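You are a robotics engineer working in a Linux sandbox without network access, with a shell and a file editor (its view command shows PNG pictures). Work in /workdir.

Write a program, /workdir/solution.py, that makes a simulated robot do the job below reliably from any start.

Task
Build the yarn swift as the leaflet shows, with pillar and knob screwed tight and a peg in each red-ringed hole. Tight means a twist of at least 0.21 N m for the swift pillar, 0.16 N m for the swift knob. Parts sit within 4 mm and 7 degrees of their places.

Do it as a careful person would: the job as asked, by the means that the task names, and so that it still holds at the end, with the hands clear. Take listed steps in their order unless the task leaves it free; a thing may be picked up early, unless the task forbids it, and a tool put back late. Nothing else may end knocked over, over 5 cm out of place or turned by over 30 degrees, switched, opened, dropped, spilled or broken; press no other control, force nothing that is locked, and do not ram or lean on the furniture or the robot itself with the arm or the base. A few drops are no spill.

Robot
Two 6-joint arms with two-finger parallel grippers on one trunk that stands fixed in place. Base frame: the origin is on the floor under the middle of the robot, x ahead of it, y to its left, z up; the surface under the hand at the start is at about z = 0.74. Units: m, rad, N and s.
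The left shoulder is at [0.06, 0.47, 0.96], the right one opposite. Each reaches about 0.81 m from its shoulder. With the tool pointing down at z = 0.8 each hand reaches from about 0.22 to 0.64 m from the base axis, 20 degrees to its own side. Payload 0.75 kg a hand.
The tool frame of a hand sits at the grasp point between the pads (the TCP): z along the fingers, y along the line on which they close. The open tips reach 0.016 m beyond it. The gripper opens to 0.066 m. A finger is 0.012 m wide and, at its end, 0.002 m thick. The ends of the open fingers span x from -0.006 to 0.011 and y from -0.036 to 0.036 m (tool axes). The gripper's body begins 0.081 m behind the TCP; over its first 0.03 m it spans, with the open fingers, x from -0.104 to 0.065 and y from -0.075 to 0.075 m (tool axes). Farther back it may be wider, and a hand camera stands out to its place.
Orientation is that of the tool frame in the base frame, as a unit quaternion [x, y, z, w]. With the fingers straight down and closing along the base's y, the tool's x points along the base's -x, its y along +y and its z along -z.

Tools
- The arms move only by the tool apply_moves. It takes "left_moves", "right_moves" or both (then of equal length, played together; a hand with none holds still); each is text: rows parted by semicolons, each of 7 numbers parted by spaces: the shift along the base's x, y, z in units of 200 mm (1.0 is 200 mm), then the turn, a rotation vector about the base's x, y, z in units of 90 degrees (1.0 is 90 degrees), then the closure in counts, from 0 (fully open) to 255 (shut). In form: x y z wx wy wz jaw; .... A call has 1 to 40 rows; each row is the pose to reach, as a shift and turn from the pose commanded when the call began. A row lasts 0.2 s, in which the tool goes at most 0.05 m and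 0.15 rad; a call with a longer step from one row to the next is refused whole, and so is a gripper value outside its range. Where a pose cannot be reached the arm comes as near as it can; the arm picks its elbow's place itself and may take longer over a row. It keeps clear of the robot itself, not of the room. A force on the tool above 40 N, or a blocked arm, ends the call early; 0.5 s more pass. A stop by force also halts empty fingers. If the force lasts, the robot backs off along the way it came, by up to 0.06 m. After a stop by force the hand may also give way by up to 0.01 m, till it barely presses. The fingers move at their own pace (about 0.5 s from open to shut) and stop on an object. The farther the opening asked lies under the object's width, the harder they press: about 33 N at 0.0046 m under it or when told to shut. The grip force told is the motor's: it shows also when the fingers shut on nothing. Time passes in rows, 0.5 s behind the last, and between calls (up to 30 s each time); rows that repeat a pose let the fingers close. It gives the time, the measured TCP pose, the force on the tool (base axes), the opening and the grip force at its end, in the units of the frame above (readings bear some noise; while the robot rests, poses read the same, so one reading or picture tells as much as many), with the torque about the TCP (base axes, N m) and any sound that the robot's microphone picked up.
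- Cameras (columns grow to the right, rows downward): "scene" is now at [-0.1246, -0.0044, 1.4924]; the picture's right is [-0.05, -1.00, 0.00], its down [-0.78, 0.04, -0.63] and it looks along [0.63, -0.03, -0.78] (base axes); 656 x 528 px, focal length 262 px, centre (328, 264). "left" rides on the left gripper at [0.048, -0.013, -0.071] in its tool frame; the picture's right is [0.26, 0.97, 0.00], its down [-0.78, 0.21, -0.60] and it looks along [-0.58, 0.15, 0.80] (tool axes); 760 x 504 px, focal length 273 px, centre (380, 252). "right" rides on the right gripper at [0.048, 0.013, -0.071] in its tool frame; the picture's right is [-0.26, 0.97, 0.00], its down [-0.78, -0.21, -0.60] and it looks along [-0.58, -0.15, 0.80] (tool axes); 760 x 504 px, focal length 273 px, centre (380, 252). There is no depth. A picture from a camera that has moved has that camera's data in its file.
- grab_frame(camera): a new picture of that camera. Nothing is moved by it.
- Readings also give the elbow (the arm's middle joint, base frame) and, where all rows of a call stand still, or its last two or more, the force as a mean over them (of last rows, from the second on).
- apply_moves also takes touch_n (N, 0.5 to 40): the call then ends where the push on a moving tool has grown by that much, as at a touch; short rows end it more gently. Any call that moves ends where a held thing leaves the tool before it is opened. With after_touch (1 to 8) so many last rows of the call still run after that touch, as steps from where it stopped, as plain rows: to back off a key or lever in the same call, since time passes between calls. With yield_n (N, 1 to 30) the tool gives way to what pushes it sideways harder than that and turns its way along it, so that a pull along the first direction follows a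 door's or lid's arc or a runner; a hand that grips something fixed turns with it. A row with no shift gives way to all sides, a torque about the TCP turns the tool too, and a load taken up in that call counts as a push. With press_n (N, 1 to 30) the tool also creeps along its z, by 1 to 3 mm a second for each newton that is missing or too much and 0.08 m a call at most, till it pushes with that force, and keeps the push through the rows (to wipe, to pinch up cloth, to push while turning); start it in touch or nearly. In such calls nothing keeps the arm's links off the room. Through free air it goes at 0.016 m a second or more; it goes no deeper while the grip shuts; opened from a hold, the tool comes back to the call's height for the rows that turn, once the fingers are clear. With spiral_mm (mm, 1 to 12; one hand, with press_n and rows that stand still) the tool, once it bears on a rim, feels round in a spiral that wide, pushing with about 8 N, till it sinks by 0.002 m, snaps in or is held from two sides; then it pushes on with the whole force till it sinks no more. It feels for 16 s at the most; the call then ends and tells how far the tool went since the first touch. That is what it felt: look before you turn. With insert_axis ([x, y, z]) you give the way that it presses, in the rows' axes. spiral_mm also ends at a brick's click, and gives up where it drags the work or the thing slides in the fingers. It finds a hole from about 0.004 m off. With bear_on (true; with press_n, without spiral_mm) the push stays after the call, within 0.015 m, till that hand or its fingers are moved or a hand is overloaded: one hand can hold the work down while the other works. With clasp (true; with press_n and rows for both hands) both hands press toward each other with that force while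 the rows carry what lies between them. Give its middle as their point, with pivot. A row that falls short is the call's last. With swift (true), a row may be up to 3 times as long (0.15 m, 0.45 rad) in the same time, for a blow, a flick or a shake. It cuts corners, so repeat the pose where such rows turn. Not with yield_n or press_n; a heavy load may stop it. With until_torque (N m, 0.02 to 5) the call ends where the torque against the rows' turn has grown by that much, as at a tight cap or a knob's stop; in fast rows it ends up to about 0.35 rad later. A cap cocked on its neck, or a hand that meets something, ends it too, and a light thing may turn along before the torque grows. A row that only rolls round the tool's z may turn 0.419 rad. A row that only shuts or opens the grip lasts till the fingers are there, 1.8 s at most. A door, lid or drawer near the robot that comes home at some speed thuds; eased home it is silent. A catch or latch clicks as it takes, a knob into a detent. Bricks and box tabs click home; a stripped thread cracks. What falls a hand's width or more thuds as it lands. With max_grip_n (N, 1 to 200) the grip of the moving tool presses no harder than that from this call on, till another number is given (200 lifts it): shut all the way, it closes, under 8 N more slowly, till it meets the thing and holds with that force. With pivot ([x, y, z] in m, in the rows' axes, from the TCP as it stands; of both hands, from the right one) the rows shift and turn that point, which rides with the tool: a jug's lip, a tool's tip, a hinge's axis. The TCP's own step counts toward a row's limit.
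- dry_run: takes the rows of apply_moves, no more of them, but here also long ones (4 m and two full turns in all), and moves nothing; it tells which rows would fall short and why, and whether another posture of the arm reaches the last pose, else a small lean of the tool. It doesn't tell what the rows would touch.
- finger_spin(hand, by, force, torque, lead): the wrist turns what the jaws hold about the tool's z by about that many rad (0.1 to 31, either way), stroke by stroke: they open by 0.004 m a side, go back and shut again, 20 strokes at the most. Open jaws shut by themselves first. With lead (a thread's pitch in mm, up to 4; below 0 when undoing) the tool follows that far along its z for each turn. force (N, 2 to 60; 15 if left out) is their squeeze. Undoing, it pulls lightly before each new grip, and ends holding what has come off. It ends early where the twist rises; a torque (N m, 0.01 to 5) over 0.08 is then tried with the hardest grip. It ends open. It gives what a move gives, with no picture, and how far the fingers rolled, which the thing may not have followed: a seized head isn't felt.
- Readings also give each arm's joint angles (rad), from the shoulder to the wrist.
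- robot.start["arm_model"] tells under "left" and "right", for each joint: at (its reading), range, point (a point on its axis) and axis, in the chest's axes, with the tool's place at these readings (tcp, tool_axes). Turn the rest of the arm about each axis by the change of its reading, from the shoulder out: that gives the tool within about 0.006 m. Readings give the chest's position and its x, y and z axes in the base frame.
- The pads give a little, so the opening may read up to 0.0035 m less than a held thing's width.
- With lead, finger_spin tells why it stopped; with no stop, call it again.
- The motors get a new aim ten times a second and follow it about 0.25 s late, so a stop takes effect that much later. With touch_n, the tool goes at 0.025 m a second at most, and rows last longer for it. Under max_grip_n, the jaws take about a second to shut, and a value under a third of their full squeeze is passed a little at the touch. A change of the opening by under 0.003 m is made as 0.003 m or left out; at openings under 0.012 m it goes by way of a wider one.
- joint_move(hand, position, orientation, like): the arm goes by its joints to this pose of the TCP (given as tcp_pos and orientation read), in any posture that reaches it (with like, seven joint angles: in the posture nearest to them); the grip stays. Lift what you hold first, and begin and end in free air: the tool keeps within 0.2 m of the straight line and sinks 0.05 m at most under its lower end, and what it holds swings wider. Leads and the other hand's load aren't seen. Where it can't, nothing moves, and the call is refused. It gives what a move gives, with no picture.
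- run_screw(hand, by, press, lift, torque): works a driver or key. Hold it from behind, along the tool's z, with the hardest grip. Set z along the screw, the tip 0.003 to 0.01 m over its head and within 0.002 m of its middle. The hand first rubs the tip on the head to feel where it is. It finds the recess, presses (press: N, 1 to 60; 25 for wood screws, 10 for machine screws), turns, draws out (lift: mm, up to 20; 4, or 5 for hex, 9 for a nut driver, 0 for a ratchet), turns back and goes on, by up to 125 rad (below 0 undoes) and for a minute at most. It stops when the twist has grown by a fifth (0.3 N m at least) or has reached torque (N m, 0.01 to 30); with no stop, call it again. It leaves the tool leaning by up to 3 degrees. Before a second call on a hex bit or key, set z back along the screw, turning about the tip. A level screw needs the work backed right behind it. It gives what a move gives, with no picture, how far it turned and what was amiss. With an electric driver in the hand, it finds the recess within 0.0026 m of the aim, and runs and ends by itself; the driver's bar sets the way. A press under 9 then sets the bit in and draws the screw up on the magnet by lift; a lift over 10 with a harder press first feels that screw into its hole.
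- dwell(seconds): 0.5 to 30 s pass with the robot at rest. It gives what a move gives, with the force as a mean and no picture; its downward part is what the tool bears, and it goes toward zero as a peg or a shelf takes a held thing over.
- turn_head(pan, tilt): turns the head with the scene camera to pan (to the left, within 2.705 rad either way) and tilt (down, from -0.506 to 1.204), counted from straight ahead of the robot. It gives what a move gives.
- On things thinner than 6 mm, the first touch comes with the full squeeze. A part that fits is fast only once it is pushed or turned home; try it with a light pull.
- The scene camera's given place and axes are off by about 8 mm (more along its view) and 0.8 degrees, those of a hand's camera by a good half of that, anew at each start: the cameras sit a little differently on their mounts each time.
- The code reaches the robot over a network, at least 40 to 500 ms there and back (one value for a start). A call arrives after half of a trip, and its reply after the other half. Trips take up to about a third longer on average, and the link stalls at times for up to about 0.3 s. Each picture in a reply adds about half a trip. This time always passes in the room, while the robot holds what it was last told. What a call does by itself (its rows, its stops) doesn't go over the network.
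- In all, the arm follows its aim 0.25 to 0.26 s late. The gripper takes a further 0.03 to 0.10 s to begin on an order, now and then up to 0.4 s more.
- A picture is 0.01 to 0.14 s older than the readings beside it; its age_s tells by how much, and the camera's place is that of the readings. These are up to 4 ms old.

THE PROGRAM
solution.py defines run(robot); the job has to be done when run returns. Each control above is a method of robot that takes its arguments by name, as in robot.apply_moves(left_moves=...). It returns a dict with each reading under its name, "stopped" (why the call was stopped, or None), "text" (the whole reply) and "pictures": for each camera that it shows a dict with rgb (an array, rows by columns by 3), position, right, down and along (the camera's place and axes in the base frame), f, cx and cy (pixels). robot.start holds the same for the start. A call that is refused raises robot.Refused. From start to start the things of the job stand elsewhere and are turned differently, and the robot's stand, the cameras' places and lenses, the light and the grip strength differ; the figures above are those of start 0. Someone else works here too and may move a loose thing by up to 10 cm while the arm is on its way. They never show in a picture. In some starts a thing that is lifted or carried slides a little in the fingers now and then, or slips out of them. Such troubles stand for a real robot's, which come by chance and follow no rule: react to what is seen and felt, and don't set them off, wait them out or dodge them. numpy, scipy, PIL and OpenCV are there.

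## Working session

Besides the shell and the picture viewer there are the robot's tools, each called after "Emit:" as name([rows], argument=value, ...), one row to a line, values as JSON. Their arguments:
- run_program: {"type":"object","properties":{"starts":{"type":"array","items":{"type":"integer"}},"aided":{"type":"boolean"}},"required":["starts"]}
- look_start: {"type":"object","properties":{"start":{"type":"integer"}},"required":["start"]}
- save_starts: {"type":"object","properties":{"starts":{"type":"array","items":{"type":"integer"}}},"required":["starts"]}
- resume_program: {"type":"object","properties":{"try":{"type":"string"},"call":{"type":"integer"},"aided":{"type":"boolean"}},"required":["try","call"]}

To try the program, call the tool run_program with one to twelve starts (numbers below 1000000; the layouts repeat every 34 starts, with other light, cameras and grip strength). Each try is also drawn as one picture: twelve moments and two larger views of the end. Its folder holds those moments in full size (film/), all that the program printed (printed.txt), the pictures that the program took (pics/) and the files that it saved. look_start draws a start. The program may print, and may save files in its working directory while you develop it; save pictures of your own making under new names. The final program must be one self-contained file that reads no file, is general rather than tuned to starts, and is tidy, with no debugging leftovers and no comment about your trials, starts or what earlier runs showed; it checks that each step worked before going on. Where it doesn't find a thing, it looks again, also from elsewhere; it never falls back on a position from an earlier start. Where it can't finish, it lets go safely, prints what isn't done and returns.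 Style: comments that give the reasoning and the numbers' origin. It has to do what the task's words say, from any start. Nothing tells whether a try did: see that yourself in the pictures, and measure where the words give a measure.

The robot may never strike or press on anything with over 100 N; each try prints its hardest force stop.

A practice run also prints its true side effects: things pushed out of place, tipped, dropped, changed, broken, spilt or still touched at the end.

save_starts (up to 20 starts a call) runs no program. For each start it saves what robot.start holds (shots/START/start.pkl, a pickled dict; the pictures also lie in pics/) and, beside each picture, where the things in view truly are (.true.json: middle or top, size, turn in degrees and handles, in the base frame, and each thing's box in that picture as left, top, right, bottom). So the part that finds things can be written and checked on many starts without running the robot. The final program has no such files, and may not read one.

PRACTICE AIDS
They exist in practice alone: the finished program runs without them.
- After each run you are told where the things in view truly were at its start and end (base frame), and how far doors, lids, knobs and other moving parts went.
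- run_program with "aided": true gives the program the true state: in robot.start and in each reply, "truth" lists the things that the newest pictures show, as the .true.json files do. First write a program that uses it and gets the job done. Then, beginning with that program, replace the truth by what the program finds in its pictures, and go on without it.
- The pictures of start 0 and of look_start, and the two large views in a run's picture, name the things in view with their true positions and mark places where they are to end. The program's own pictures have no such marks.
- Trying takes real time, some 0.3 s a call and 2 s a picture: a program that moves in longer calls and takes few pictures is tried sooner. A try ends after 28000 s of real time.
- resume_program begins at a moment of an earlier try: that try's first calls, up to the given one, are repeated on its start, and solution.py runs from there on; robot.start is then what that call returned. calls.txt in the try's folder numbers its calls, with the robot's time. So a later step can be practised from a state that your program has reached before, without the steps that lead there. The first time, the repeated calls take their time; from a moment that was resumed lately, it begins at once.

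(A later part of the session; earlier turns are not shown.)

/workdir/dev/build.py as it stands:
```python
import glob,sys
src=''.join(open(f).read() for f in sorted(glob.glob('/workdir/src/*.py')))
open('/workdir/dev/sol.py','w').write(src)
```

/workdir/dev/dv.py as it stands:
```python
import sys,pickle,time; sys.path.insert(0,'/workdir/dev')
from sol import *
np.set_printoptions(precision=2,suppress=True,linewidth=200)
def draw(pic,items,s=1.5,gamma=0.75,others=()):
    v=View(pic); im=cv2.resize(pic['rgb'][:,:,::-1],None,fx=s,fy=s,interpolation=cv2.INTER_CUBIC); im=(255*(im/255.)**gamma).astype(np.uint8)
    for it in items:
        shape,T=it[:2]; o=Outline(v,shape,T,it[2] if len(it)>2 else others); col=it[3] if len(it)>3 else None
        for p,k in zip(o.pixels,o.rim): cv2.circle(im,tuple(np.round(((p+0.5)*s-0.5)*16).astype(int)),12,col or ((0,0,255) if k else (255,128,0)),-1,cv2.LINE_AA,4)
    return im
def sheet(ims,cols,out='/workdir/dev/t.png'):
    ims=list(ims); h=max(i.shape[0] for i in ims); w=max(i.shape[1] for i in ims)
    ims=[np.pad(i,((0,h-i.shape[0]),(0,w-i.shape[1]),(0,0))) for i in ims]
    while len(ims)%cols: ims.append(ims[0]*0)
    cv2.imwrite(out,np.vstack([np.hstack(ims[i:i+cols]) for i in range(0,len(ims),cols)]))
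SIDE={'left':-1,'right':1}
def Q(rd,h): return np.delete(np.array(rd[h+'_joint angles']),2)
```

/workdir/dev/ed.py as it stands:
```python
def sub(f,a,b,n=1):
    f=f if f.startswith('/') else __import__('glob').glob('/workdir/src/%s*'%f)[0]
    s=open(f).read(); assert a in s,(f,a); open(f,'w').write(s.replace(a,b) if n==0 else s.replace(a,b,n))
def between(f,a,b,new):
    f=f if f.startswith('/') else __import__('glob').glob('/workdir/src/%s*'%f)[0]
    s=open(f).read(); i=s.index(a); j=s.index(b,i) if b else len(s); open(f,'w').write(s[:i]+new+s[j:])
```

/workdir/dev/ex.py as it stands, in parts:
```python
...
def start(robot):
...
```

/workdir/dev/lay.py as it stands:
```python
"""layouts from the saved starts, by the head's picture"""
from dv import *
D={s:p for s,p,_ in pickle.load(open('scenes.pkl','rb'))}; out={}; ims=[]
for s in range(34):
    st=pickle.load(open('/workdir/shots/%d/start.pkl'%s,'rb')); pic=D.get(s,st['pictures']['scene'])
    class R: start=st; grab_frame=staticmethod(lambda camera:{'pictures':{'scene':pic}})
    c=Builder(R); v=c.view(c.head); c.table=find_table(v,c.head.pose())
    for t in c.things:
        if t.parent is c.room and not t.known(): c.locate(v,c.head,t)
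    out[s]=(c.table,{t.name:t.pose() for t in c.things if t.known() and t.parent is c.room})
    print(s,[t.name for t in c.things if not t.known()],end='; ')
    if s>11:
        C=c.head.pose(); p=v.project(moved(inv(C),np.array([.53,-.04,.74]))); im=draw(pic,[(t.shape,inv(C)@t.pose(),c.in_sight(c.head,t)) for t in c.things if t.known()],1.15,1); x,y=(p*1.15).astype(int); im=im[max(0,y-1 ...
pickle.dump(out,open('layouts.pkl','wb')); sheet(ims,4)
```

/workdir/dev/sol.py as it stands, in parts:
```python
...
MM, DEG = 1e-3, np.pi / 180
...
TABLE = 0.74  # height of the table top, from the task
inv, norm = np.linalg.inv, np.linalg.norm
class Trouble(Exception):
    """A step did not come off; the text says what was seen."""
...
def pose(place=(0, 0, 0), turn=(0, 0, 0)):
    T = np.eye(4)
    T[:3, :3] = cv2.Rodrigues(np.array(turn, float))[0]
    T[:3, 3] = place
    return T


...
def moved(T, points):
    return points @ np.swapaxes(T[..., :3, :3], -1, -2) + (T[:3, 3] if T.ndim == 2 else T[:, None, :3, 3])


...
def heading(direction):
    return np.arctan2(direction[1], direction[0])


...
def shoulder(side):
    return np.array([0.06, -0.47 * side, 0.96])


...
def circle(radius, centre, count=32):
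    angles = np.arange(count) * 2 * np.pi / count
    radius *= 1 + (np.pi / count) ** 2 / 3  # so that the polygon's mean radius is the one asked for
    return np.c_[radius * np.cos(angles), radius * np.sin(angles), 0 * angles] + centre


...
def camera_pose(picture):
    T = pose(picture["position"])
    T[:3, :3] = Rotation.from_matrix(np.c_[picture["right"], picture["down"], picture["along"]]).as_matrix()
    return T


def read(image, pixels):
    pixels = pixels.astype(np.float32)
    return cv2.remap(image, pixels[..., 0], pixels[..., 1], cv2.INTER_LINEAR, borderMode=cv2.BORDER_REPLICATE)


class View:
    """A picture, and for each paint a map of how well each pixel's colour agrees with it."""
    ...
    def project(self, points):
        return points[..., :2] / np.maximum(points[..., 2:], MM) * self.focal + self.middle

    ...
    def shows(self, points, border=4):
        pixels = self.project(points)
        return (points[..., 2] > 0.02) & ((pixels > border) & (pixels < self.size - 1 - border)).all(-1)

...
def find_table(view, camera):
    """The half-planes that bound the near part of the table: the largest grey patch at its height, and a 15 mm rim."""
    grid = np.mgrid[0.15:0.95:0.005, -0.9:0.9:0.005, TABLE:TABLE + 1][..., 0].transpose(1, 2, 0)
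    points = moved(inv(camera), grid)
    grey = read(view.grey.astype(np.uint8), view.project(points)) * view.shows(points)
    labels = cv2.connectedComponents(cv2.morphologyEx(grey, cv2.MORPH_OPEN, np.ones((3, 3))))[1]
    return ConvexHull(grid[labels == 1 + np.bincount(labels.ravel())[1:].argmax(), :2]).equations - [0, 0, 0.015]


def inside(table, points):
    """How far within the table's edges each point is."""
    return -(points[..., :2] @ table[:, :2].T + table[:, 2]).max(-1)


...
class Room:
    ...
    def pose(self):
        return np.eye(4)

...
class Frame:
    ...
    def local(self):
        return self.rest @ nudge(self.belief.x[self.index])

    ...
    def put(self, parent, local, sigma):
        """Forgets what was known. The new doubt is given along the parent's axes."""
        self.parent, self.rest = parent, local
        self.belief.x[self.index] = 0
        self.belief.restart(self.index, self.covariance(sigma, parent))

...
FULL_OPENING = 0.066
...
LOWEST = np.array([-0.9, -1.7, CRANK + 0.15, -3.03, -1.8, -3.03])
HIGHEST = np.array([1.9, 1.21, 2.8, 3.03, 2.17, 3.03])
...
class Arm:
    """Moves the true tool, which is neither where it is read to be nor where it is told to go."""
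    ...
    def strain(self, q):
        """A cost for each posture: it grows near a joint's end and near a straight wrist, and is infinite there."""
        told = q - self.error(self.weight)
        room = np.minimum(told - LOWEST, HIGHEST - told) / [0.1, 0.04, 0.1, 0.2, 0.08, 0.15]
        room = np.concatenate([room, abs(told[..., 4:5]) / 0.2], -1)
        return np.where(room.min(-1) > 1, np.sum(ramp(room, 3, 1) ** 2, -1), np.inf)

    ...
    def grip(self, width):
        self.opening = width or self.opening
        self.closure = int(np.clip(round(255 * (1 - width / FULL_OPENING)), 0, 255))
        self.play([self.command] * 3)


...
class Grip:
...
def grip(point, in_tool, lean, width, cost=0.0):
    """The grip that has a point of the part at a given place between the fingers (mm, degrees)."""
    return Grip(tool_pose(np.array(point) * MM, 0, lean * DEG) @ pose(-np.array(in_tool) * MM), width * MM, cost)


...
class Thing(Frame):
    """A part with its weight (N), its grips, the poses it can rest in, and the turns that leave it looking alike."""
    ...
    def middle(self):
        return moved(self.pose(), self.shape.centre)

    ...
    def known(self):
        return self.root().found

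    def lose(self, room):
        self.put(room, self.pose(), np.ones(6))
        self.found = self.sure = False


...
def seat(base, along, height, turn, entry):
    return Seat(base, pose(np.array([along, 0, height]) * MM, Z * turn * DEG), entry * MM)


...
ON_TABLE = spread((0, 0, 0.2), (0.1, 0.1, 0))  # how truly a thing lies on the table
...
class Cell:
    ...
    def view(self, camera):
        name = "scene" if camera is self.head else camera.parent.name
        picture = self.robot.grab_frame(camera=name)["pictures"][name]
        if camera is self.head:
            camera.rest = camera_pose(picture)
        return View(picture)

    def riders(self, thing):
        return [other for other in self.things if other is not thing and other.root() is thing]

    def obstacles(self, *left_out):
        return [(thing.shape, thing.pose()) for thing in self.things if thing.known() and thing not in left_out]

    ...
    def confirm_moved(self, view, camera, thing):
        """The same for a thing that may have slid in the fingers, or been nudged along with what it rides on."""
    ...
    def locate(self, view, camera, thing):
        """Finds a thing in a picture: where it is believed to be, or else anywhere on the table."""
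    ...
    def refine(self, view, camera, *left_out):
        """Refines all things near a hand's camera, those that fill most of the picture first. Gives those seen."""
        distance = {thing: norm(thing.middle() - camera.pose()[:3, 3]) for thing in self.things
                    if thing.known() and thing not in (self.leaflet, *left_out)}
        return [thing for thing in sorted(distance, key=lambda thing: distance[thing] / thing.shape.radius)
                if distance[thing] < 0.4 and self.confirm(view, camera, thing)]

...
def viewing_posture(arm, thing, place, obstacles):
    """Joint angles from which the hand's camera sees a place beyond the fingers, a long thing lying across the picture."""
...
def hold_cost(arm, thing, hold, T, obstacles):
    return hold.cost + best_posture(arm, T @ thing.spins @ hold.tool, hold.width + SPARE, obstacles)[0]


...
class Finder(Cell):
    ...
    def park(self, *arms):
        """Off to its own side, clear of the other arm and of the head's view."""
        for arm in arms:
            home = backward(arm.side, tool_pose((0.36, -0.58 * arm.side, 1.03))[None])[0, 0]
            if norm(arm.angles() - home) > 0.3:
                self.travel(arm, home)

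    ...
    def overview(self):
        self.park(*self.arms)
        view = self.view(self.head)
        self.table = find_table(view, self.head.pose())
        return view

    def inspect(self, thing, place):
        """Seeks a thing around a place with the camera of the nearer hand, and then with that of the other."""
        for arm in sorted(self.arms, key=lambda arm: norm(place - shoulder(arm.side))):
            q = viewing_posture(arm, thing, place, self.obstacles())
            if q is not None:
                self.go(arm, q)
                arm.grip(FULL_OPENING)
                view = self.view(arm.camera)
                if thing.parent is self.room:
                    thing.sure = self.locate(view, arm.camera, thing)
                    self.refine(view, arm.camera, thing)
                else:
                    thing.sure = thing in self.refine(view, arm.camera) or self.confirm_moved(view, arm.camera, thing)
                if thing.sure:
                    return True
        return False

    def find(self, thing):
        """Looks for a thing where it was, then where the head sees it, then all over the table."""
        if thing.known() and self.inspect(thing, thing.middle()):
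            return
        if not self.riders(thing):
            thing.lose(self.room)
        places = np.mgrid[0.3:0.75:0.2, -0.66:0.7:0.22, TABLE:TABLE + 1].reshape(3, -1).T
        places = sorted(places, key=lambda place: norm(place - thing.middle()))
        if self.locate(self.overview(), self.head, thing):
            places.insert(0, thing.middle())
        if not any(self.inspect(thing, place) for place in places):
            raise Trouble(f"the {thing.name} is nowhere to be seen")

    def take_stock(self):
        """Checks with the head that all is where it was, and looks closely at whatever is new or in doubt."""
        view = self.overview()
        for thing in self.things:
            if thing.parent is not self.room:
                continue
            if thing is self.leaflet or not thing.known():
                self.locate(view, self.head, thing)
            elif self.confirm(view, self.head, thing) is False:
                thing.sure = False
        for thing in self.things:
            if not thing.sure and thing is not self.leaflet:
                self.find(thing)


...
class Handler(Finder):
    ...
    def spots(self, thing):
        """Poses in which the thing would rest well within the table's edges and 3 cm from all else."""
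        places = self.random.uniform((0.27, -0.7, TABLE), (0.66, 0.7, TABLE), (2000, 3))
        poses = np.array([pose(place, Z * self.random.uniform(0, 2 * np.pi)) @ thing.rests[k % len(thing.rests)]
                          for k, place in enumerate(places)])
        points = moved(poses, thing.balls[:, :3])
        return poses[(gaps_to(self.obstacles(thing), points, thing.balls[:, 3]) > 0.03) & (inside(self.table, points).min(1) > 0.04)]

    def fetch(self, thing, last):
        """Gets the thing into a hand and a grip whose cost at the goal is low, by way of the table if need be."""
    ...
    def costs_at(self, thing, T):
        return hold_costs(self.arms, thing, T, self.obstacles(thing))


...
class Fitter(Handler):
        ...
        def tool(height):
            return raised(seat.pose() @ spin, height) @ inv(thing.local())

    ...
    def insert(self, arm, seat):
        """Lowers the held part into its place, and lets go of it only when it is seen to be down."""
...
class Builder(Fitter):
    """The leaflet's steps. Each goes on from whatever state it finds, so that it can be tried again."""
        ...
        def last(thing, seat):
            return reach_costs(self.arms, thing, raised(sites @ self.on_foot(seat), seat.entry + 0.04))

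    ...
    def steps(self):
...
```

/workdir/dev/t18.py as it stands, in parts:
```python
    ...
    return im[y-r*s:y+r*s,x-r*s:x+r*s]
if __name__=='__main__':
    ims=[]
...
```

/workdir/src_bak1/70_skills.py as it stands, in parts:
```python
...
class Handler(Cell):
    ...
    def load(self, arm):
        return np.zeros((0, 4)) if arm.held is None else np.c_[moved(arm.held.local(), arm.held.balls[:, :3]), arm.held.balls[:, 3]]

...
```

View /workdir/dev/t.png

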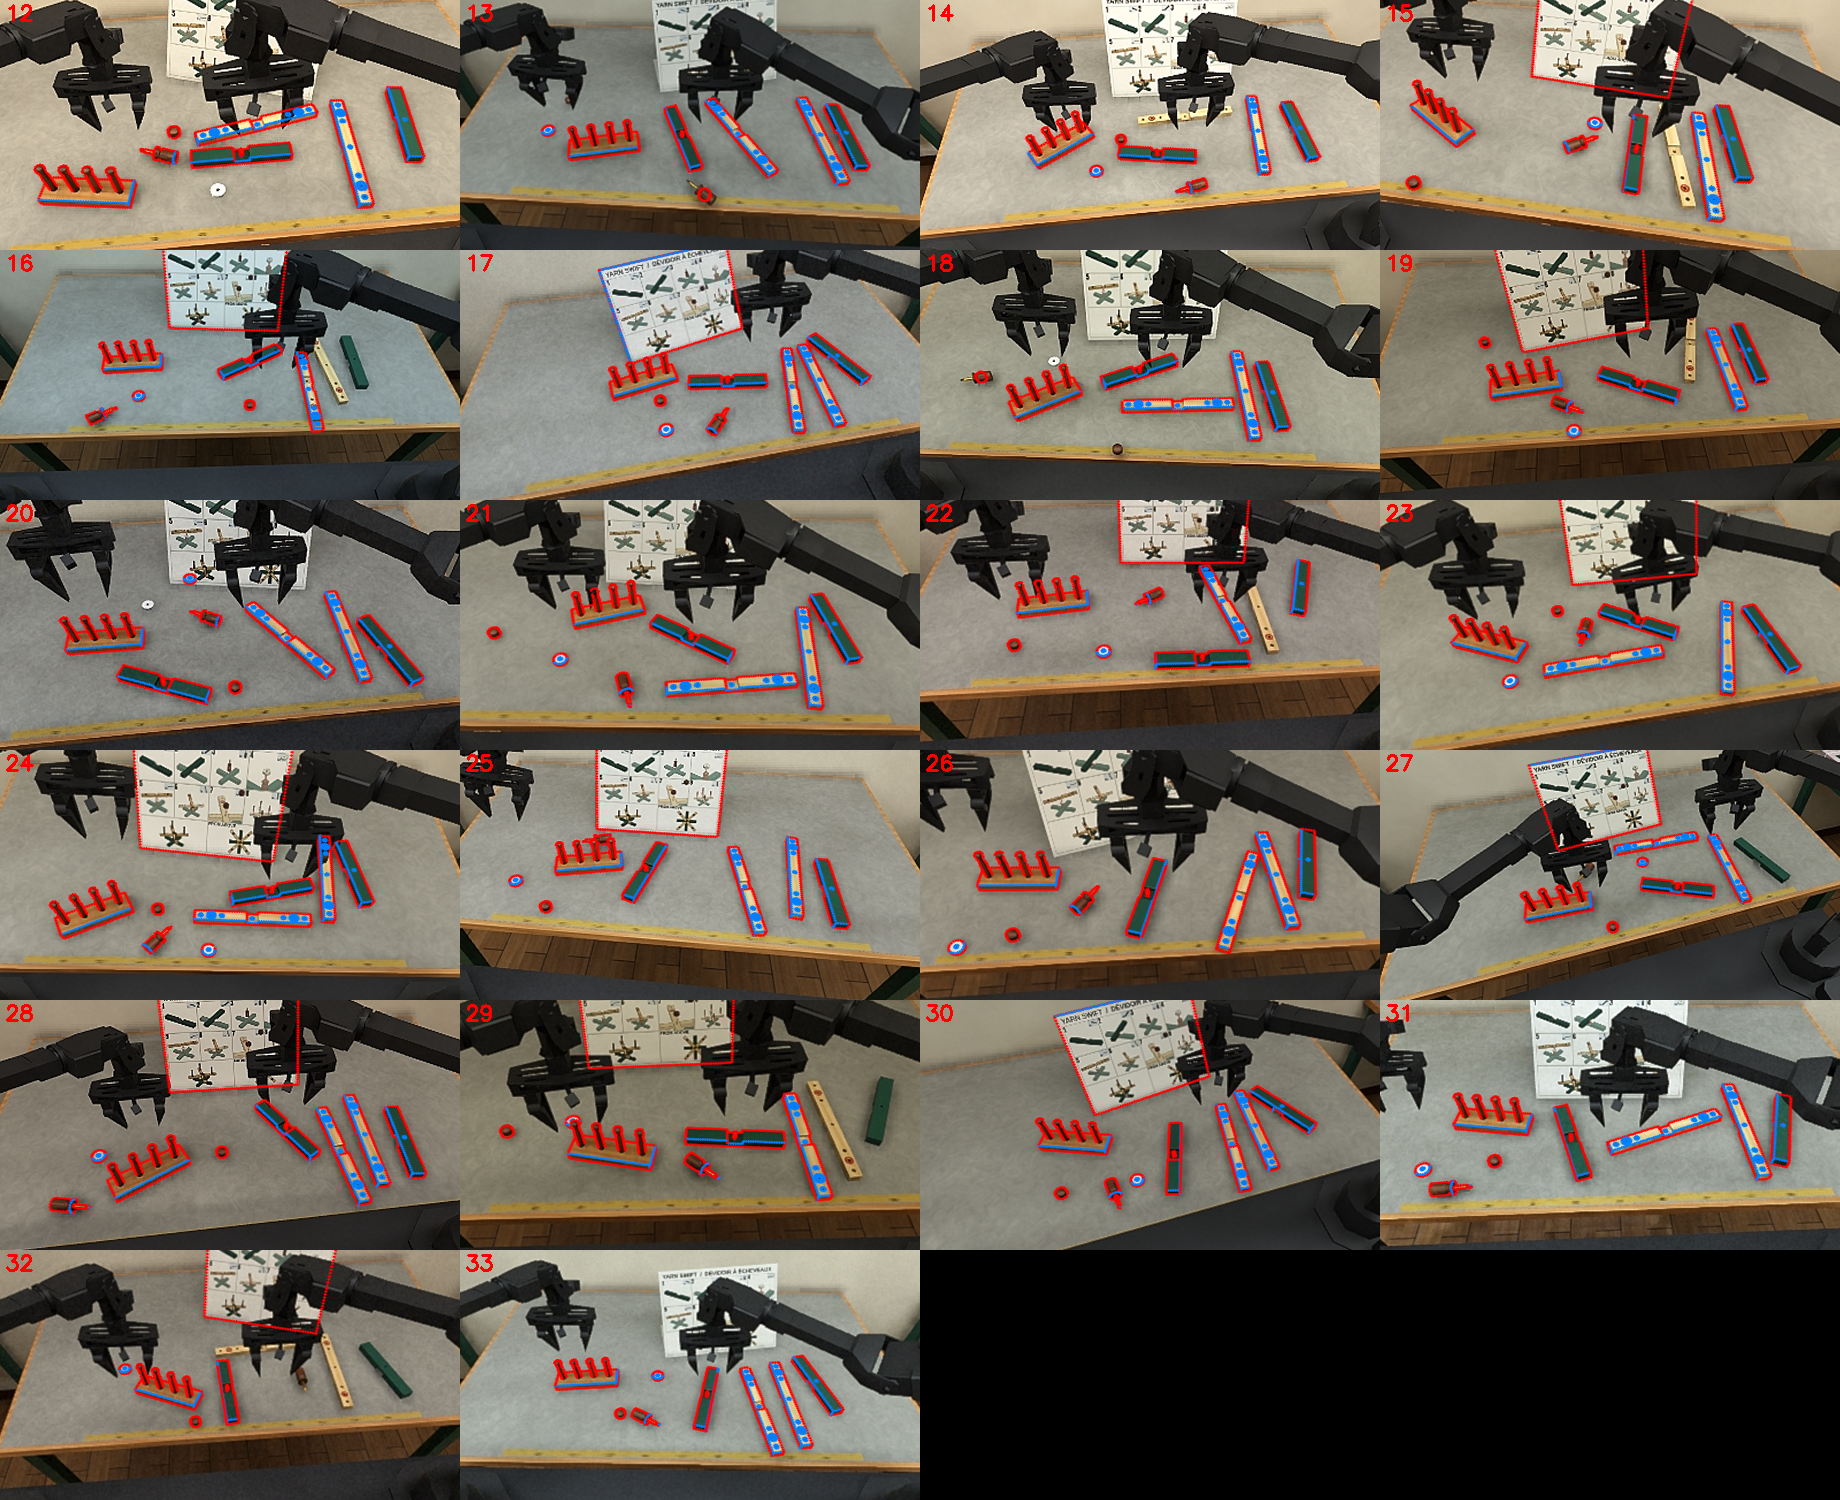

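```bash
cd /workdir/dev; export OMP_NUM_THREADS=1; cat > t30.py <<'E'
from dv import *
import sol
for s in map(int,sys.argv[1:]):
    st=pickle.load(open('/workdir/shots/%d/start.pkl'%s,'rb')); pic=st['pictures']['scene']
    class R: start=st; grab_frame=staticmethod(lambda camera:{'pictures':{'scene':pic}})
    c=Builder(R); v=c.view(c.head); c.table=find_table(v,c.head.pose()); print('start',s,'f',pic['f'])
    m0=c.match
    def mm(view,camera,thing,frame):
        m=m0(view,camera,thing,frame); 
        print('' if m is None else ' %d/%d/%d z%.1f'%(m.support*100,m.weakest*100,m.colour*100,m.surprise),end=''); return m
    c.match=mm
    for t in c.things:
        if t.parent is c.room and not t.known(): print('  ',t.name,end=':'); ok=c.locate(v,c.head,t); print(' ->',ok,np.round(t.middle(),2),np.round(c.belief.x[c.head.index]*1000))
E
python3 t30.py 16 29 13
```

```text
start 16 f 249.9
   leaflet: 64/59/72 z4.6 57/45/78 z2.1 86/70/62 z1.1 80/61/62 z2.7 -> True [ 0.88 -0.04  0.87] [-2. -0.  3.  0. -7. -0.]
   studded foot: 88/80/90 z1.8 88/77/91 z1.5 87/74/90 z0.5 87/74/90 z0.4 -> True [ 0.61 -0.12  0.76] [-3.  2. -6. -6. -9.  2.]
   cross foot: -> False [0.   0.   0.01] [-3.  2. -6. -6. -9.  2.]
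   lower arm: 64/62/76 z1.3 62/59/77 z1.3 62/58/76 z1.3 66/63/77 z1.2 -> True [ 0.47 -0.3   0.75] [ -4.   4.  -7.  -6. -10.   6.]
   upper arm: -> False [0.   0.   0.01] [ -4.   4.  -7.  -6. -10.   6.]
   peg block: 91/85/96 z1.4 90/85/96 z1.5 92/77/96 z0.7 92/82/97 z1.1 -> True [0.62 0.3  0.75] [-6.  4. -5. -5. -9.  3.]
   pillar: 52/47/51 z0.6 62/57/60 z0.4 69/63/64 z0.7 92/83/69 z1.3 0/58/41 z2.2 0/58/41 z1.3 0/53/41 z1.2 0/60/40 z2.2 -> True [0.4  0.37 0.76] [ -8.   4.  -8.  -7. -12.   3.]
   knob: 100/92/99 z0.3 100/94/99 z0.3 100/91/99 z0.3 100/92/99 z0.3 -> True [ 0.41 -0.09  0.75] [ -8.   4.  -9.  -8. -11.   4.]
   bearing ring: 89/86/97 z0.6 86/80/96 z0.6 79/78/95 z0.7 86/78/97 z0.2 -> True [0.48 0.27 0.74] [ -8.   4.  -9.  -8. -12.   6.]
start 29 f 336.7
   leaflet: 56/53/73 z4.4 57/49/84 z2.1 85/79/67 z5.4 86/82/67 z1.7 -> True [0.85 0.03 0.87] [-1. -4.  6.  5. -7.  3.]
   studded foot: 98/93/98 z1.0 99/96/98 z0.9 100/98/97 z0.8 100/98/97 z0.8 -> True [ 0.49 -0.15  0.76] [-2. -6.  2.  2. -3. -1.]
   cross foot: -> False [0.   0.   0.01] [-2. -6.  2.  2. -3. -1.]
   lower arm: 0/23/41 z0.7 0/32/43 z1.6 -> False [0.   0.   0.01] [-2. -6.  2.  2. -3. -1.]
   upper arm: 43/33/50 z0.8 90/88/84 z0.9 0/36/44 z1.5 0/25/42 z1.1 0/28/44 z1.3 0/32/43 z1.8 0/32/43 z1.3 -> False [0.   0.   0.01] [-2. -6.  4.  4. -5. -2.]
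   peg block: 89/87/96 z0.9 88/86/96 z0.8 88/86/96 z0.3 91/90/96 z0.4 -> True [0.46 0.15 0.75] [-2. -6.  5.  4. -5. -2.]
   pillar: 47/42/54 z1.0 0/34/46 z0.8 93/91/72 z1.5 80/79/69 z3.8 0/55/41 z1.5 0/55/41 z1.5 0/58/42 z1.7 -> True [ 0.4  -0.06  0.76] [-4. -8.  6.  4. -7. -3.]
   knob: 100/92/97 z0.3 100/93/98 z0.2 100/94/99 z0.2 100/94/98 z0.2 -> True [0.54 0.42 0.75] [-4. -8.  6.  4. -7. -3.]
   bearing ring: 95/86/88 z2.3 90/84/80 z2.3 95/87/76 z2.4 91/84/79 z2.4 -> True [0.57 0.26 0.74] [ -4. -10.   9.   6.  -8.   2.]
start 13 f 275.5
   leaflet: 0/25/40 z1.6 48/49/55 z2.7 49/45/56 z2.3 0/28/41 z0.7 -> False [0.   0.07 0.13] [0. 0. 0. 0. 0. 0.]
   studded foot: 87/78/98 z0.9 86/77/99 z1.0 86/77/99 z0.9 87/80/98 z0.9 93/87/98 z0.6 95/91/98 z0.9 96/92/98 z0.5 93/86/98 z1.3 -> True [ 0.5  -0.01  0.76] [ 4. -0.  8. -8.  4.  1.]
   lower arm: 89/82/90 z0.8 91/82/90 z0.8 90/82/90 z0.8 88/81/90 z4.9 84/77/79 z0.7 0/35/46 z1.5 83/76/79 z0.5 -> True [ 0.52 -0.18  0.75] [  7.  -0.  14. -11.   4.   5.]
   peg block: 94/90/96 z0.5 95/91/96 z0.2 92/88/96 z0.6 91/87/96 z0.7 -> True [0.45 0.21 0.75] [  7.  -1.  14. -11.   4.   6.]
   pillar: 58/55/55 z2.3 53/51/61 z2.2 55/55/64 z0.6 53/54/64 z0.7 -> False [0.   0.   0.04] [  7.  -1.  14. -11.   4.   6.]
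   knob: 69/60/98 z1.2 70/57/94 z1.3 65/60/98 z0.2 66/56/99 z0.9 -> True [ 0.3  -0.07  0.75] [  4.   0.  11. -11.   3.   6.]
   bearing ring: 73/71/98 z0.4 73/64/99 z0.5 69/59/99 z0.5 73/68/99 z0.5 -> True [0.51 0.4  0.74] [  5.  -0.  10. -11.   3.   8.]
```

```bash
cd /workdir; export OMP_NUM_THREADS=1; cat > /tmp/e.py <<'E'
import sys; sys.path.insert(0,'/workdir/dev')
from ed import *
sub('30','''    labels = cv2.connectedComponents(cv2.morphologyEx(grey, cv2.MORPH_OPEN, np.ones((3, 3))))[1]
    return ConvexHull(grid[labels == 1 + np.bincount(labels.ravel())[1:].argmax(), :2]).equations - [0, 0, 0.015]''',
'''    grey = cv2.morphologyEx(grey, cv2.MORPH_OPEN, np.ones((3, 3)))
    labels = grey * cv2.connectedComponents(cv2.dilate(grey, np.ones((1, 17))))[1]  # bars may cut the patch in two
    return ConvexHull(grid[labels == 1 + np.bincount(labels.ravel())[1:].argmax(), :2]).equations - [0, 0, 0.015]''')
between('65','    def inspect(','    def take_stock','''    def inspect(self, thing, place):
        """Seeks a thing around a place with the camera of the nearer hand, and then with that of the other."""
        for arm in sorted(self.arms, key=lambda arm: norm(place - shoulder(arm.side))):
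            q = viewing_posture(arm, thing, place, self.obstacles())
            if q is None:
                continue
            self.go(arm, q)
            arm.grip(FULL_OPENING)
            view = self.view(arm.camera)
            if thing.parent is self.room:
                thing.sure = self.locate(view, arm.camera, thing)
                if not thing.sure and not self.riders(thing):
                    thing.lose(self.room)
                self.refine(view, arm.camera, thing)
            else:
                thing.sure = thing in self.refine(view, arm.camera) or self.confirm_moved(view, arm.camera, thing)
            for other in self.things:
                if other.parent is self.room and not other.known() and other not in (thing, self.leaflet):
                    self.locate(view, arm.camera, other)
            if thing.sure:
                return True
        return False

    def find(self, thing):
        """Looks for a thing where it was, then where the head sees it, then all over the table."""
        if thing.known() and self.inspect(thing, thing.middle()):
            return
        if not self.riders(thing):
            thing.lose(self.room)
        places = np.mgrid[0.3:0.75:0.2, -0.66:0.7:0.22, TABLE:TABLE + 1].reshape(3, -1).T
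        places = sorted(places, key=lambda place: norm(place - thing.middle()))
        if self.locate(self.overview(), self.head, thing):
            places.insert(0, thing.middle())
        if not any(self.inspect(thing, place) for place in places):
            raise Trouble(f"the {thing.name} is nowhere to be seen")

''')
sub('65','''        for thing in self.things:
            if not thing.sure and thing is not self.leaflet:
                self.find(thing)
''','''        while doubtful := [thing for thing in self.things if not thing.sure and thing is not self.leaflet]:
            self.find(max(doubtful, key=Thing.known))
''')
E
python3 /tmp/e.py; python3 dev/build.py; cd dev; sed -i 's/    if s>11:/    if 0:/; s/; sheet(ims,4)//' lay.py; python3 lay.py
cat > fake.py <<'E'
"""planning only: ideal arms, no pictures"""
from dv import *
import sol,json,glob,hook
LAY=pickle.load(open('/workdir/dev/layouts.pkl','rb'))
def jump(s,q): s.reading=s.command=np.clip(q,LOWEST,HIGHEST)
def follow(s,path,push=None,learn=True):
    q=np.array(path[-1]); 
    if not np.isfinite(s.strain(q)) and ((q<LOWEST)|(q>HIGHEST)).any(): s.cell.notes.append('LIMIT%s'%np.flatnonzero((q<LOWEST)|(q>HIGHEST)))
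    jump(s,q)
def grip_(s,w): s.opening=w or s.opening; s.width=w or s.cell.want; s.closure=255*(w==0)
def roll(s,a): s.reading=s.command=s.reading+np.eye(6)[5]*s.side*a
Arm.jump,Arm.follow,Arm.grip,Arm.roll=jump,follow,grip_,roll
Arm.twist=lambda s,n=0:0.; Arm.note0=Arm.note
class Fake(Builder):
    def take_stock(s): s.park(*s.arms)
    def look(s,*a): return []
    def find(s,t): pass
    def clasp(s,arm,t,hold):
        s.want=hold.width; s.notes.append('%s%s%+d'%(arm.name[0].upper(),hook.SHORT(t),round(np.arctan2(hold.tool[0,2],-hold.tool[2,2])/DEG)))
        c=hold_cost(arm,t,hold,t.pose(),s.obstacles(t))
        if c>1.5: s.notes[-1]+='(%.1f)'%c
        return super().clasp(arm,t,hold)
    def line_up(s,arm,seat,roll=None):
        t=arm.held; c=hold_cost(arm,t,Grip(inv(t.local()),arm.width,0),seat.pose(),s.obstacles(t))
        if c>1.5: s.notes[-1]+='[%.1f]'%c
        return super().line_up(arm,seat,roll)
    def run_down(s,*a): return True
    def tighten(s,*a): return True
    def free_hands(s): raise SystemError('trouble')
def setup(n):
    st=pickle.load(open('/workdir/shots/%d/start.pkl'%n,'rb'))
    class R: start=st; Refused=KeyError
    c=Fake(R); c.notes=[]; c.table,poses=LAY[n]
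    for a in c.arms: a.cell=c
    for t in c.things:
        if t.name in poses:
            T=poses[t.name]; rest=max(t.rests,key=lambda r:r[2,2]*T[2,2]+r[2,0]*T[2,0]); F=T@inv(rest)
            t.put(c.room,pose([F[0,3],F[1,3],TABLE],Z*heading(F[:3,0]))@rest,ON_TABLE+1e-4); t.found=t.sure=True
    for t in c.things:
        if not t.known() and t is not c.leaflet:
            sp=[T for T in c.spots(t) if (T[1,3]>0)==t.round and T[0,3]<.6 and T[2,2]<.5+(t is not c.pillar)]; t.put(c.room,sp[0],ON_TABLE+1e-4); t.found=t.sure=True; c.notes.append('?'+hook.SHORT(t))
    return c
def go(n):
    c=setup(n); t0=time.time(); f0=c.foot.pose()
    try:
        for name,step in c.steps(): c.take_stock(); step()
    except Trouble as e: c.notes.append('** '+str(e))
    f=c.foot.pose(); print(n,'%.0fs'%(time.time()-t0),'hub',np.round(f0[:2,3],2),'->',np.round(f[:2,3],2),' '.join(c.notes),flush=True); return c
if __name__=='__main__':
    for n in map(int,sys.argv[1:]): go(n)
E
python3 fake.py 5
```

```text
0 ['peg block', 'knob', 'peg 1', 'peg 2', 'peg 3', 'peg 4']; 1 ['knob']; 2 ['pillar', 'knob']; 3 ['knob', 'bearing ring']; 4 ['peg block', 'pillar', 'knob', 'peg 1', 'peg 2', 'peg 3', 'peg 4']; 5 ['knob']; 6 ['pillar']; 7 ['knob']; 8 ['pillar', 'knob']; 9 ['knob']; 10 ['pillar', 'knob']; 11 ['pillar', 'knob']; 12 ['leaflet', 'lower arm', 'bearing ring']; 13 ['leaflet', 'pillar']; 14 ['leaflet', 'lower arm', 'upper arm', 'knob']; 15 ['lower arm']; 16 ['knob']; 17 ['pillar', 'knob']; 18 ['leaflet', 'pillar', 'knob', 'bearing ring']; 19 ['lower arm', 'knob']; 20 ['leaflet', 'knob']; 21 ['leaflet', 'knob']; 22 ['lower arm', 'upper arm', 'pillar', 'knob']; 23 ['pillar', 'knob']; 24 []; 25 []; 26 ['leaflet', 'knob']; 27 ['pillar']; 28 ['knob']; 29 ['knob']; 30 ['cross foot']; 31 ['leaflet',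 'peg block', 'knob', 'peg 1', 'peg 2', 'peg 3', 'peg 4']; 32 ['lower arm', 'knob']; 33 ['leaflet']; 5 18s hub [ 0.38 -0.02] -> [0.37 0.01] ?knob Lfoot+0 Rcross+0 Lpillar+90 Lpillar-42 Lpillar+0 Lring+0 Rlower+0 Rupper+0 Lknob+0 Lp1+40 Lp2+25 Lp4+25 Lp3+10
```

```bash
cd /workdir/dev; export OMP_NUM_THREADS=1; cat > t31.py <<'E'
from dv import *
D={s:p for s,p,_ in pickle.load(open('scenes.pkl','rb'))}; ims=[]
for s in (0,1,2,4,5,8,10,16,22,29,30,31):
    pic=D.get(s) or pickle.load(open('/workdir/shots/%d/start.pkl'%s,'rb'))['pictures']['scene']
    v=View(pic); C=camera_pose(pic); tb=find_table(v,C)
    grid = np.mgrid[0.15:0.95:0.005, -0.9:0.9:0.005, TABLE:TABLE + 1][..., 0].transpose(1, 2, 0); P=v.project(moved(inv(C),grid))
    im=read(pic['rgb'][:,:,::-1],P).copy(); g=read(v.grey.astype(np.uint8),P)*v.shows(moved(inv(C),grid)); im[g>0,0]=255; im[abs(inside(tb,grid))<.003]=(0,0,255)
    ims.append(cv2.resize(im[::-1,::-1],None,fx=1.3,fy=1.3))
sheet(ims,4)
E
python3 t31.py
```

```text
(no output)
```

View /workdir/dev/t.png

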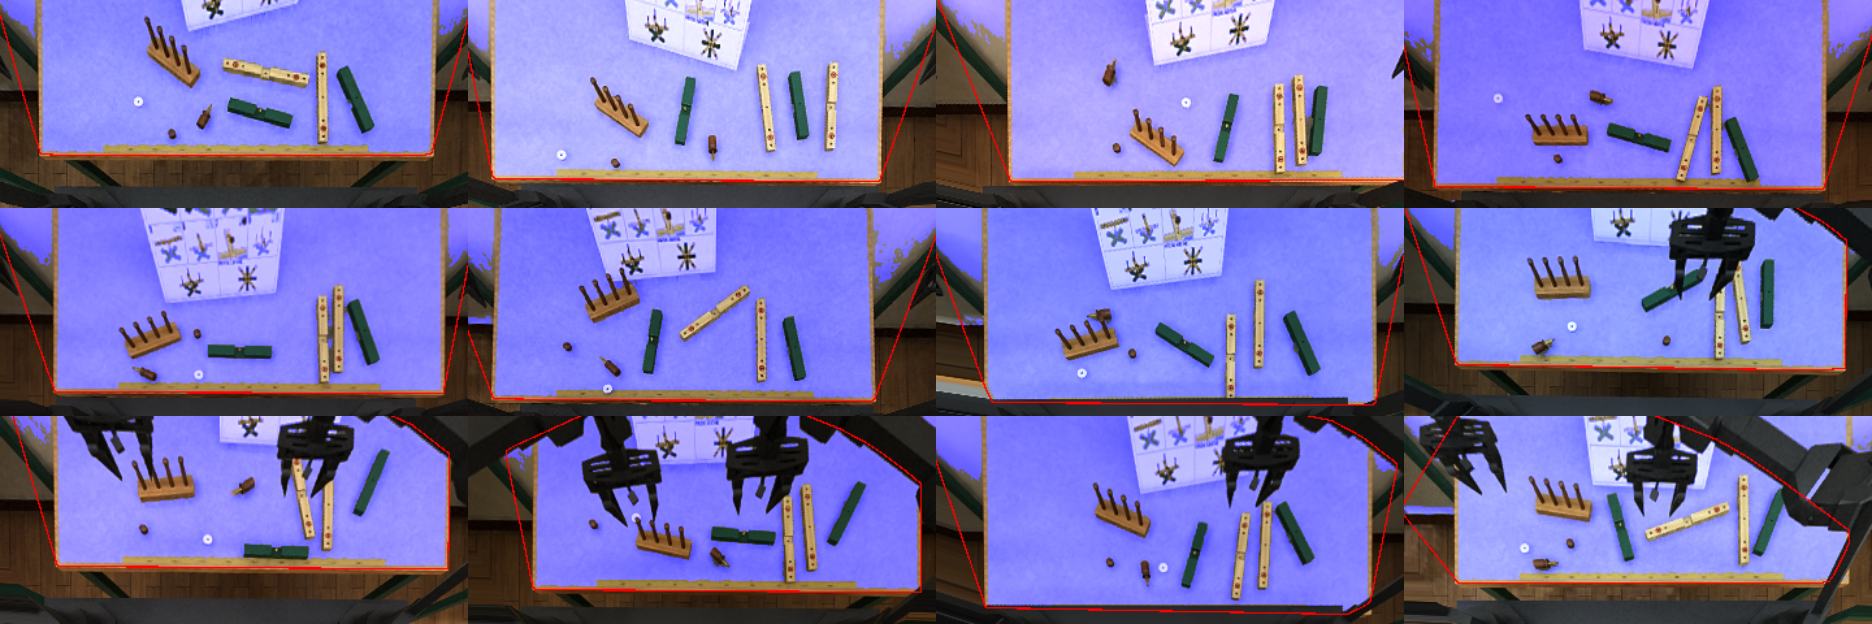

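```bash
cd /workdir; export OMP_NUM_THREADS=1; cat > /tmp/e.py <<'E'
import sys; sys.path.insert(0,'/workdir/dev')
from ed import *
between('30','def find_table','def accounted_for','''def find_table(view, camera):
    """The table's near, right and left edge, from the largest grey patch at its height and the 15 mm rim around that."""
    grid = np.mgrid[0.15:0.95:0.005, -0.9:0.9:0.005, TABLE:TABLE + 1][..., 0].transpose(1, 2, 0)
    points = moved(inv(camera), grid)
    grey = read(view.grey.astype(np.uint8), view.project(points)) * view.shows(points)
    labels = cv2.connectedComponents(cv2.morphologyEx(grey, cv2.MORPH_OPEN, np.ones((3, 3))))[1]
    near = np.argmax(np.sum(labels == 1 + np.bincount(labels.ravel())[1:].argmax(), 1) > 20)
    across = grid[0, grey[near:near + 30].mean(0) > 0.5, 1]
    return grid[near, 0, 0] - 0.015, across.min() - 0.015, across.max() + 0.015


def inside(table, points):
    """How far within the table's edges each point is."""
    return np.min([points[..., 0] - table[0], points[..., 1] - table[1], table[2] - points[..., 1]], 0)


''')
E
python3 /tmp/e.py; python3 dev/build.py; cd dev; python3 lay.py; python3 -c "
import pickle,numpy as np
L=pickle.load(open('layouts.pkl','rb')); print(' '.join('%d:%.2f,%.2f,%.2f'%(s,*L[s][0]) for s in L))"; (python3 fake.py $(seq 0 2 33) > f0.txt 2>&1 &  python3 fake.py $(seq 1 2 33) > f1.txt 2>&1; wait); sort -n f0.txt f1.txt
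```

```text
0 []; 1 []; 2 []; 3 ['bearing ring']; 4 []; 5 []; 6 []; 7 []; 8 []; 9 []; 10 []; 11 []; 12 ['leaflet', 'bearing ring']; 13 ['leaflet', 'pillar']; 14 ['leaflet', 'lower arm', 'upper arm']; 15 ['lower arm']; 16 []; 17 []; 18 ['leaflet', 'pillar', 'bearing ring']; 19 ['lower arm']; 20 ['leaflet']; 21 ['leaflet']; 22 ['lower arm', 'upper arm']; 23 []; 24 []; 25 []; 26 ['leaflet']; 27 ['pillar']; 28 []; 29 []; 30 []; 31 ['leaflet']; 32 ['lower arm']; 33 ['leaflet']; 0:0.35,-0.77,0.75 1:0.25,-0.69,0.80 2:0.25,-0.91,0.61 3:0.34,-0.83,0.65 4:0.22,-0.72,0.78 5:0.23,-0.81,0.69 6:0.32,-0.79,0.72 7:0.28,-0.82,0.68 8:0.21,-0.67,0.80 9:0.23,-0.75,0.76 10:0.20,-0.80,0.71 11:0.24,-0.89,0.59 12:0.23,-0.81,0.69 13:0.28,-0.82,0.70 14:0.23,-0.85,0.64 15:0.26,-0.70,0.80 16:0.34,-0.80,0.70 17:0.26,-0.88,0.64 18:0.26,-0.74,0.78 19:0.32,-0.83,0.67 20:0.24,-0.73,0.75 21:0.23,-0.72,0.74 22:0.36,-0.83,0.68 23:0.23,-0.82,0.70 24:0.24,-0.74,0.77 25:0.33,-0.73,0.76 26:0.31,-0.78,0.72 27:0.29,-0.89,0.61 28:0.21,-0.82,0.66 29:0.28,-0.85,0.65 30:0.21,-0.78,0.71 31:0.30,-0.78,0.70 32:0.31,-0.85,0.62 33:0.23,-0.75,0.74
0 7s hub [ 0.49 -0.09] -> [ 0.47 -0.1 ] Rfoot+0 Rcross+0 ** no hand can take the pillar where it has to go
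1 16s hub [0.5  0.06] -> [ 0.38 -0.  ] Rpillar-90 Lfoot+0 Rcross+0 Rpillar-42 Rpillar+0 Lring+0 Rlower+0 Rupper+0 Lknob+0 Lp1+40 Lp2+25 Lp4+25 Lp3+10
2 5s hub [ 0.43 -0.21] -> [ 0.43 -0.21] Rcross+0 ** no hand can take the pillar where it has to go
3 5s hub [ 0.57 -0.13] -> [ 0.57 -0.13] ?ring Rknob+0 ** no hand can take the studded foot where it has to go
4 18s hub [0.4 0. ] -> [ 0.35 -0.03] Rlower+0 Lfoot+0 Rcross+0 Lpillar+90 Lpillar+55 Lpillar+0 Lring+0 Rlower+0 Rupper+0 Lknob+0 Lp4+40 Lp3+25 Lp2+25 Lp1+10
5 20s hub [ 0.37 -0.02] -> [0.37 0.01] Lknob+0 Lfoot+0 Rcross+0 Lpillar+90 Lpillar+55 Lpillar+0 Lring+0 Rlower+0 Rupper+0 Lknob+0 Lp1+40 Lp4+25 Lp2+25 Lp3+10
6 8s hub [ 0.47 -0.13] -> [ 0.45 -0.08] Rknob+20 Rfoot+0 Rcross+0 ** no hand can take the pillar where it has to go
7 15s hub [ 0.41 -0.1 ] -> [ 0.41 -0.1 ] Rcross+0 Rpillar+55 Rpillar+0 Lring+40(1.5) Rlower+0 Rupper+0 Lknob+20 Rknob+20 Rknob+0 Lp3+55 Lp4+55 Lp2+25 Lp1+25
8 8s hub [0.42 0.19] -> [0.34 0.03] Lfoot+0 Rcross+0 Lpillar+55 Lpillar+0 ** no hand can take the bearing ring where it has to go
9 13s hub [0.44 0.07] -> [ 0.36 -0.  ] Rlower+0 Lfoot+0 Rcross+0 Lpillar-42 Lpillar+0 Lring+0 Rlower+0 Rupper+0 Lknob+0 Lp4+40 Lp1+25 Lp3+25 Lp2+25
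10 18s hub [ 0.4  -0.06] -> [ 0.33 -0.02] Lknob+0 Rfoot+0 Rcross+0 Lpillar+90 Lpillar+55 Lpillar+0 Lring+0 Rlower+0 Rupper+0 Lknob+0 Lp4+40 Lp3+25 Lp2+25 Lp1+10
11 14s hub [ 0.46 -0.13] -> [ 0.37 -0.14] Rfoot+0 Rcross+0 Rpillar+55 Rpillar+0 Lring+40(1.8) Rlower+0 Rupper+0 Rknob+40(1.7) Rknob+0 Lp3+55 Lp1+40 Lp2+25 ** no hand can take the peg 4 where it has to go
12 15s hub [ 0.44 -0.06] -> [ 0.36 -0.04] ?ring Rfoot+0 Rcross+0 Lpillar-42 Lpillar+0 Lring+20 Rlower+0 Rupper+0 Lknob+20 Rknob+20 Rknob+0 Lp1+40 Lp4+40 Lp3+25 Lp2+25
13 16s hub [ 0.5  -0.01] -> [ 0.41 -0.05] ?pillar Rknob+0 Rfoot+20 Rcross+0 Lpillar+55(2.0) Rpillar+25 Rpillar+0 Lring+20 Rlower+0 Rupper+0 Rknob+0 Lp3+55 Lp4+40 Lp1+25 Lp2+10
14 16s hub [ 0.42 -0.05] -> [ 0.36 -0.01] ?lower ?upper Lknob+20 Rfoot+0 Rcross+0 Rpillar+55 Rpillar+0 Lring+0 Rlower+0 Rupper+0 Lknob+20 Lknob+0 Lp4+25 Lp1+25 Lp2+25 Lp3+10
15 18s hub [ 0.46 -0.11] -> [0.38 0.01] ?lower Lpillar+90 Rfoot+0 Rcross+0 Lpillar+90 Lpillar-42 Lpillar+0 Lring+40(1.5) Rlower+0 Rupper+0 Lknob+0 Lp1+40 Lp2+25 Lp3+25 Lp4+10
16 4s hub [ 0.61 -0.13] -> [ 0.61 -0.13] Rknob+0 ** no hand can take the studded foot where it has to go
17 17s hub [ 0.5  -0.15] -> [ 0.48 -0.19] Rfoot+0 Rcross+0 Rpillar-42 Rpillar+0 Rring+20 Rlower+0 Rupper+0 Lknob+0 Rknob+0 Lp2+55 Rp2+90 Lp1+55 Lp3+40 Lp4+55 Rp4+90
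18 15s hub [ 0.56 -0.  ] -> [ 0.38 -0.06] ?pillar ?ring Rlower+0 Lfoot+40(1.6) Rcross+0 Lpillar+90 Rpillar+55 Rpillar+0 Lring+20 Rlower+0 Rupper+0 ** no hand can take the knob where it has to go
19 10s hub [ 0.5  -0.12] -> [ 0.45 -0.08] ?lower Rfoot+0 Rcross+0 Rpillar-42(3.0) Rpillar+0 Rring+20 Rlower+0 Rupper+0 ** no hand can take the knob where it has to go
20 8s hub [0.36 0.14] -> [ 0.37 -0.02] Rknob+0 Lfoot+0 Rcross+0 ** no hand can take the pillar where it has to go
21 14s hub [ 0.49 -0.04] -> [ 0.36 -0.  ] Lpillar-90 Rlower+0 Rfoot+0 Rcross+0 Lpillar-42(1.9) Lpillar+0 Lring+0 Rlower+0 Rupper+0 Lknob+0 Lp1+40(1.6) Lp2+40 Lp4+25 Lp3+25
22 6s hub [ 0.42 -0.17] -> [ 0.49 -0.12] ?lower ?upper Rfoot+0 Rcross+20 ** no hand can take the pillar where it has to go
23 16s hub [ 0.54 -0.12] -> [ 0.38 -0.  ] Rlower+0 Rfoot+0 Rcross+0 Lpillar+55 Lpillar+0 Lring+0 Rlower+0 Rupper+0 Lknob+40 Lknob+0 Lp1+40 Lp2+25 Lp4+25 Lp3+10
24 19s hub [ 0.48 -0.15] -> [ 0.37 -0.01] Rring+0 Rlower+0 Lknob+0 Rfoot+0 Rcross+0 Lpillar+55 Lpillar+0 Rring+0 Rlower+0 Rupper+0 Lknob+0 Lp4+40 Lp1+25 Lp2+25 Lp3+10
25 6s hub [0.55 0.1 ] -> [0.45 0.06] Lfoot+0 Rcross-25 ** no hand can take the pillar where it has to go
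26 6s hub [ 0.47 -0.03] -> [ 0.44 -0.06] Rfoot+0 Rcross+0 ** no hand can take the pillar where it has to go
27 8s hub [ 0.42 -0.25] -> [ 0.42 -0.19] ?pillar Rfoot+0 Rcross+0 Lpillar+55(2.0) Rpillar+0 Rring+20 ** no hand can take the lower arm where it has to go
28 14s hub [ 0.51 -0.2 ] -> [ 0.35 -0.18] Rfoot+0 Rcross+0 Lpillar-42(1.8) Rpillar+0 Lring+40(1.5) Rlower+0 Rupper+0 Rknob+20 Rknob+0 Lp3+55 Lp4+40 Lp2+25 Rp1+40
29 18s hub [ 0.49 -0.15] -> [ 0.41 -0.14] Rpillar-90 Rfoot+0 Rcross+0 Rpillar-42 Rpillar+0 Lring+40(1.5) Rlower+0 Rupper+0 Lknob+0 Rknob+20 Rknob+0 Lp2+25 Lp1+25 ** no hand can take the peg 3 where it has to go
30 13s hub [ 0.41 -0.09] -> [ 0.41 -0.09] Rcross+0 Rpillar-42(1.6) Rpillar+0 Rring+0 Rlower+0 Rupper+0 Lknob+0 Rknob+40(2.7) Rknob+0 ** no hand can take the peg 2 where it has to go
31 10s hub [0.5  0.06] -> [0.44 0.06] Rlower+0 Lfoot+0 Rcross-25 Lpillar+55 Lpillar+0 Lring+0 Rlower+20 ** no hand can take the upper arm where it has to go
32 17s hub [ 0.49 -0.03] -> [ 0.45 -0.11] ?lower Rlower+0 Rfoot+0 Rcross+0 Rpillar-42(2.3) Rpillar+0 Lring+40(1.6) Rlower+0 Rupper+0 Rknob+20 Rknob+0 Lp1+55 Lp2+40 Lp3+25 Rp4+40
33 20s hub [ 0.46 -0.09] -> [ 0.36 -0.01] Lpillar+90 Rfoot+0 Rcross+0 Lpillar+90 Lpillar+55 Lpillar+0 Lring+20 Rlower+0 Rupper+0 Lknob+20 Lknob+0 Lp4+40 Lp1+25 Lp3+25 Lp2+10
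```

```bash
cd /workdir/dev; export OMP_NUM_THREADS=1; python3 - <<'E'
s=open('fake.py').read()
s=s.replace("def go(n):","""def plot(c,txt):
    S=330; im=np.full((250,460,3),235,np.uint8); P=lambda p:np.round(np.c_[(.68-p[...,1].ravel())*S,(.9-p[...,0].ravel())*S]).astype(np.int32)
    cv2.line(im,tuple(P(np.array([c.table[0],.8]))[0]),tuple(P(np.array([c.table[0],-.8]))[0]),(0,140,255))
    for a in c.arms:
        for r,col in((.595,(0,0,200)),(.72,(200,150,150))): cv2.circle(im,tuple(P(shoulder(a.side))[0]),int(r*S),col,1,cv2.LINE_AA)
    for t in c.things:
        if t.known():
            for k,p in zip(t.shape.corners,t.shape.paints): cv2.fillConvexPoly(im,cv2.convexHull(P(moved(t.pose(),k))),[(60,110,30),(130,200,230),(30,40,110),(0,190,220),(255,160,160),(60,140,220)][p],cv2.LINE_AA)
    cv2.putText(im,txt,(3,245),0,.42,(0,0,0),1,cv2.LINE_AA); return im
def go(n):""")
s=s.replace("    except Trouble as e: c.notes.append('** '+str(e))","""    except Trouble as e:
        c.notes.append('** '+str(e).replace('no hand can take the ','').replace(' where it has to go',''))
        if c.tried: t,last=c.tried; c.notes.append('first %s last %s'%(np.round(c.costs_at(t,t.pose()).min(1),1),np.round(last.min(1),1)))
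    os.makedirs('fk',exist_ok=True); cv2.imwrite('fk/%d.png'%n,plot(c,str(n)+' '+' '.join(c.notes[-2:])))""")
s=s.replace("    def find(s,t): pass","    def find(s,t): pass\n    tried=None\n    def fetch(s,t,last): s.tried=t,last; return super().fetch(t,last)").replace("import sol,","import os,sol,")
open('fake.py','w').write(s)
E
cat > fall.sh <<'E'
cd /workdir; python3 dev/build.py; cd dev; export OMP_NUM_THREADS=1
L=${@:-$(seq 0 33)}; echo $L | xargs -n1 -P2 python3 fake.py > f0.txt 2>&1; sort -n f0.txt > f1.txt
python3 - <<'P'
from dv import *
bad=[l.split()[0] for l in open('f1.txt') if '**' in l]; print('bad',bad)
if bad: sheet([cv2.imread('fk/%s.png'%n) for n in bad],4)
P
E
bash fall.sh 0 2 3 6 8 11 16 18 19 20 22 25 26 27 29 30 31
```

```text
bad ['0', '2', '3', '6', '8', '11', '16', '18', '19', '20', '22', '25', '26', '27', '29', '30', '31']
```

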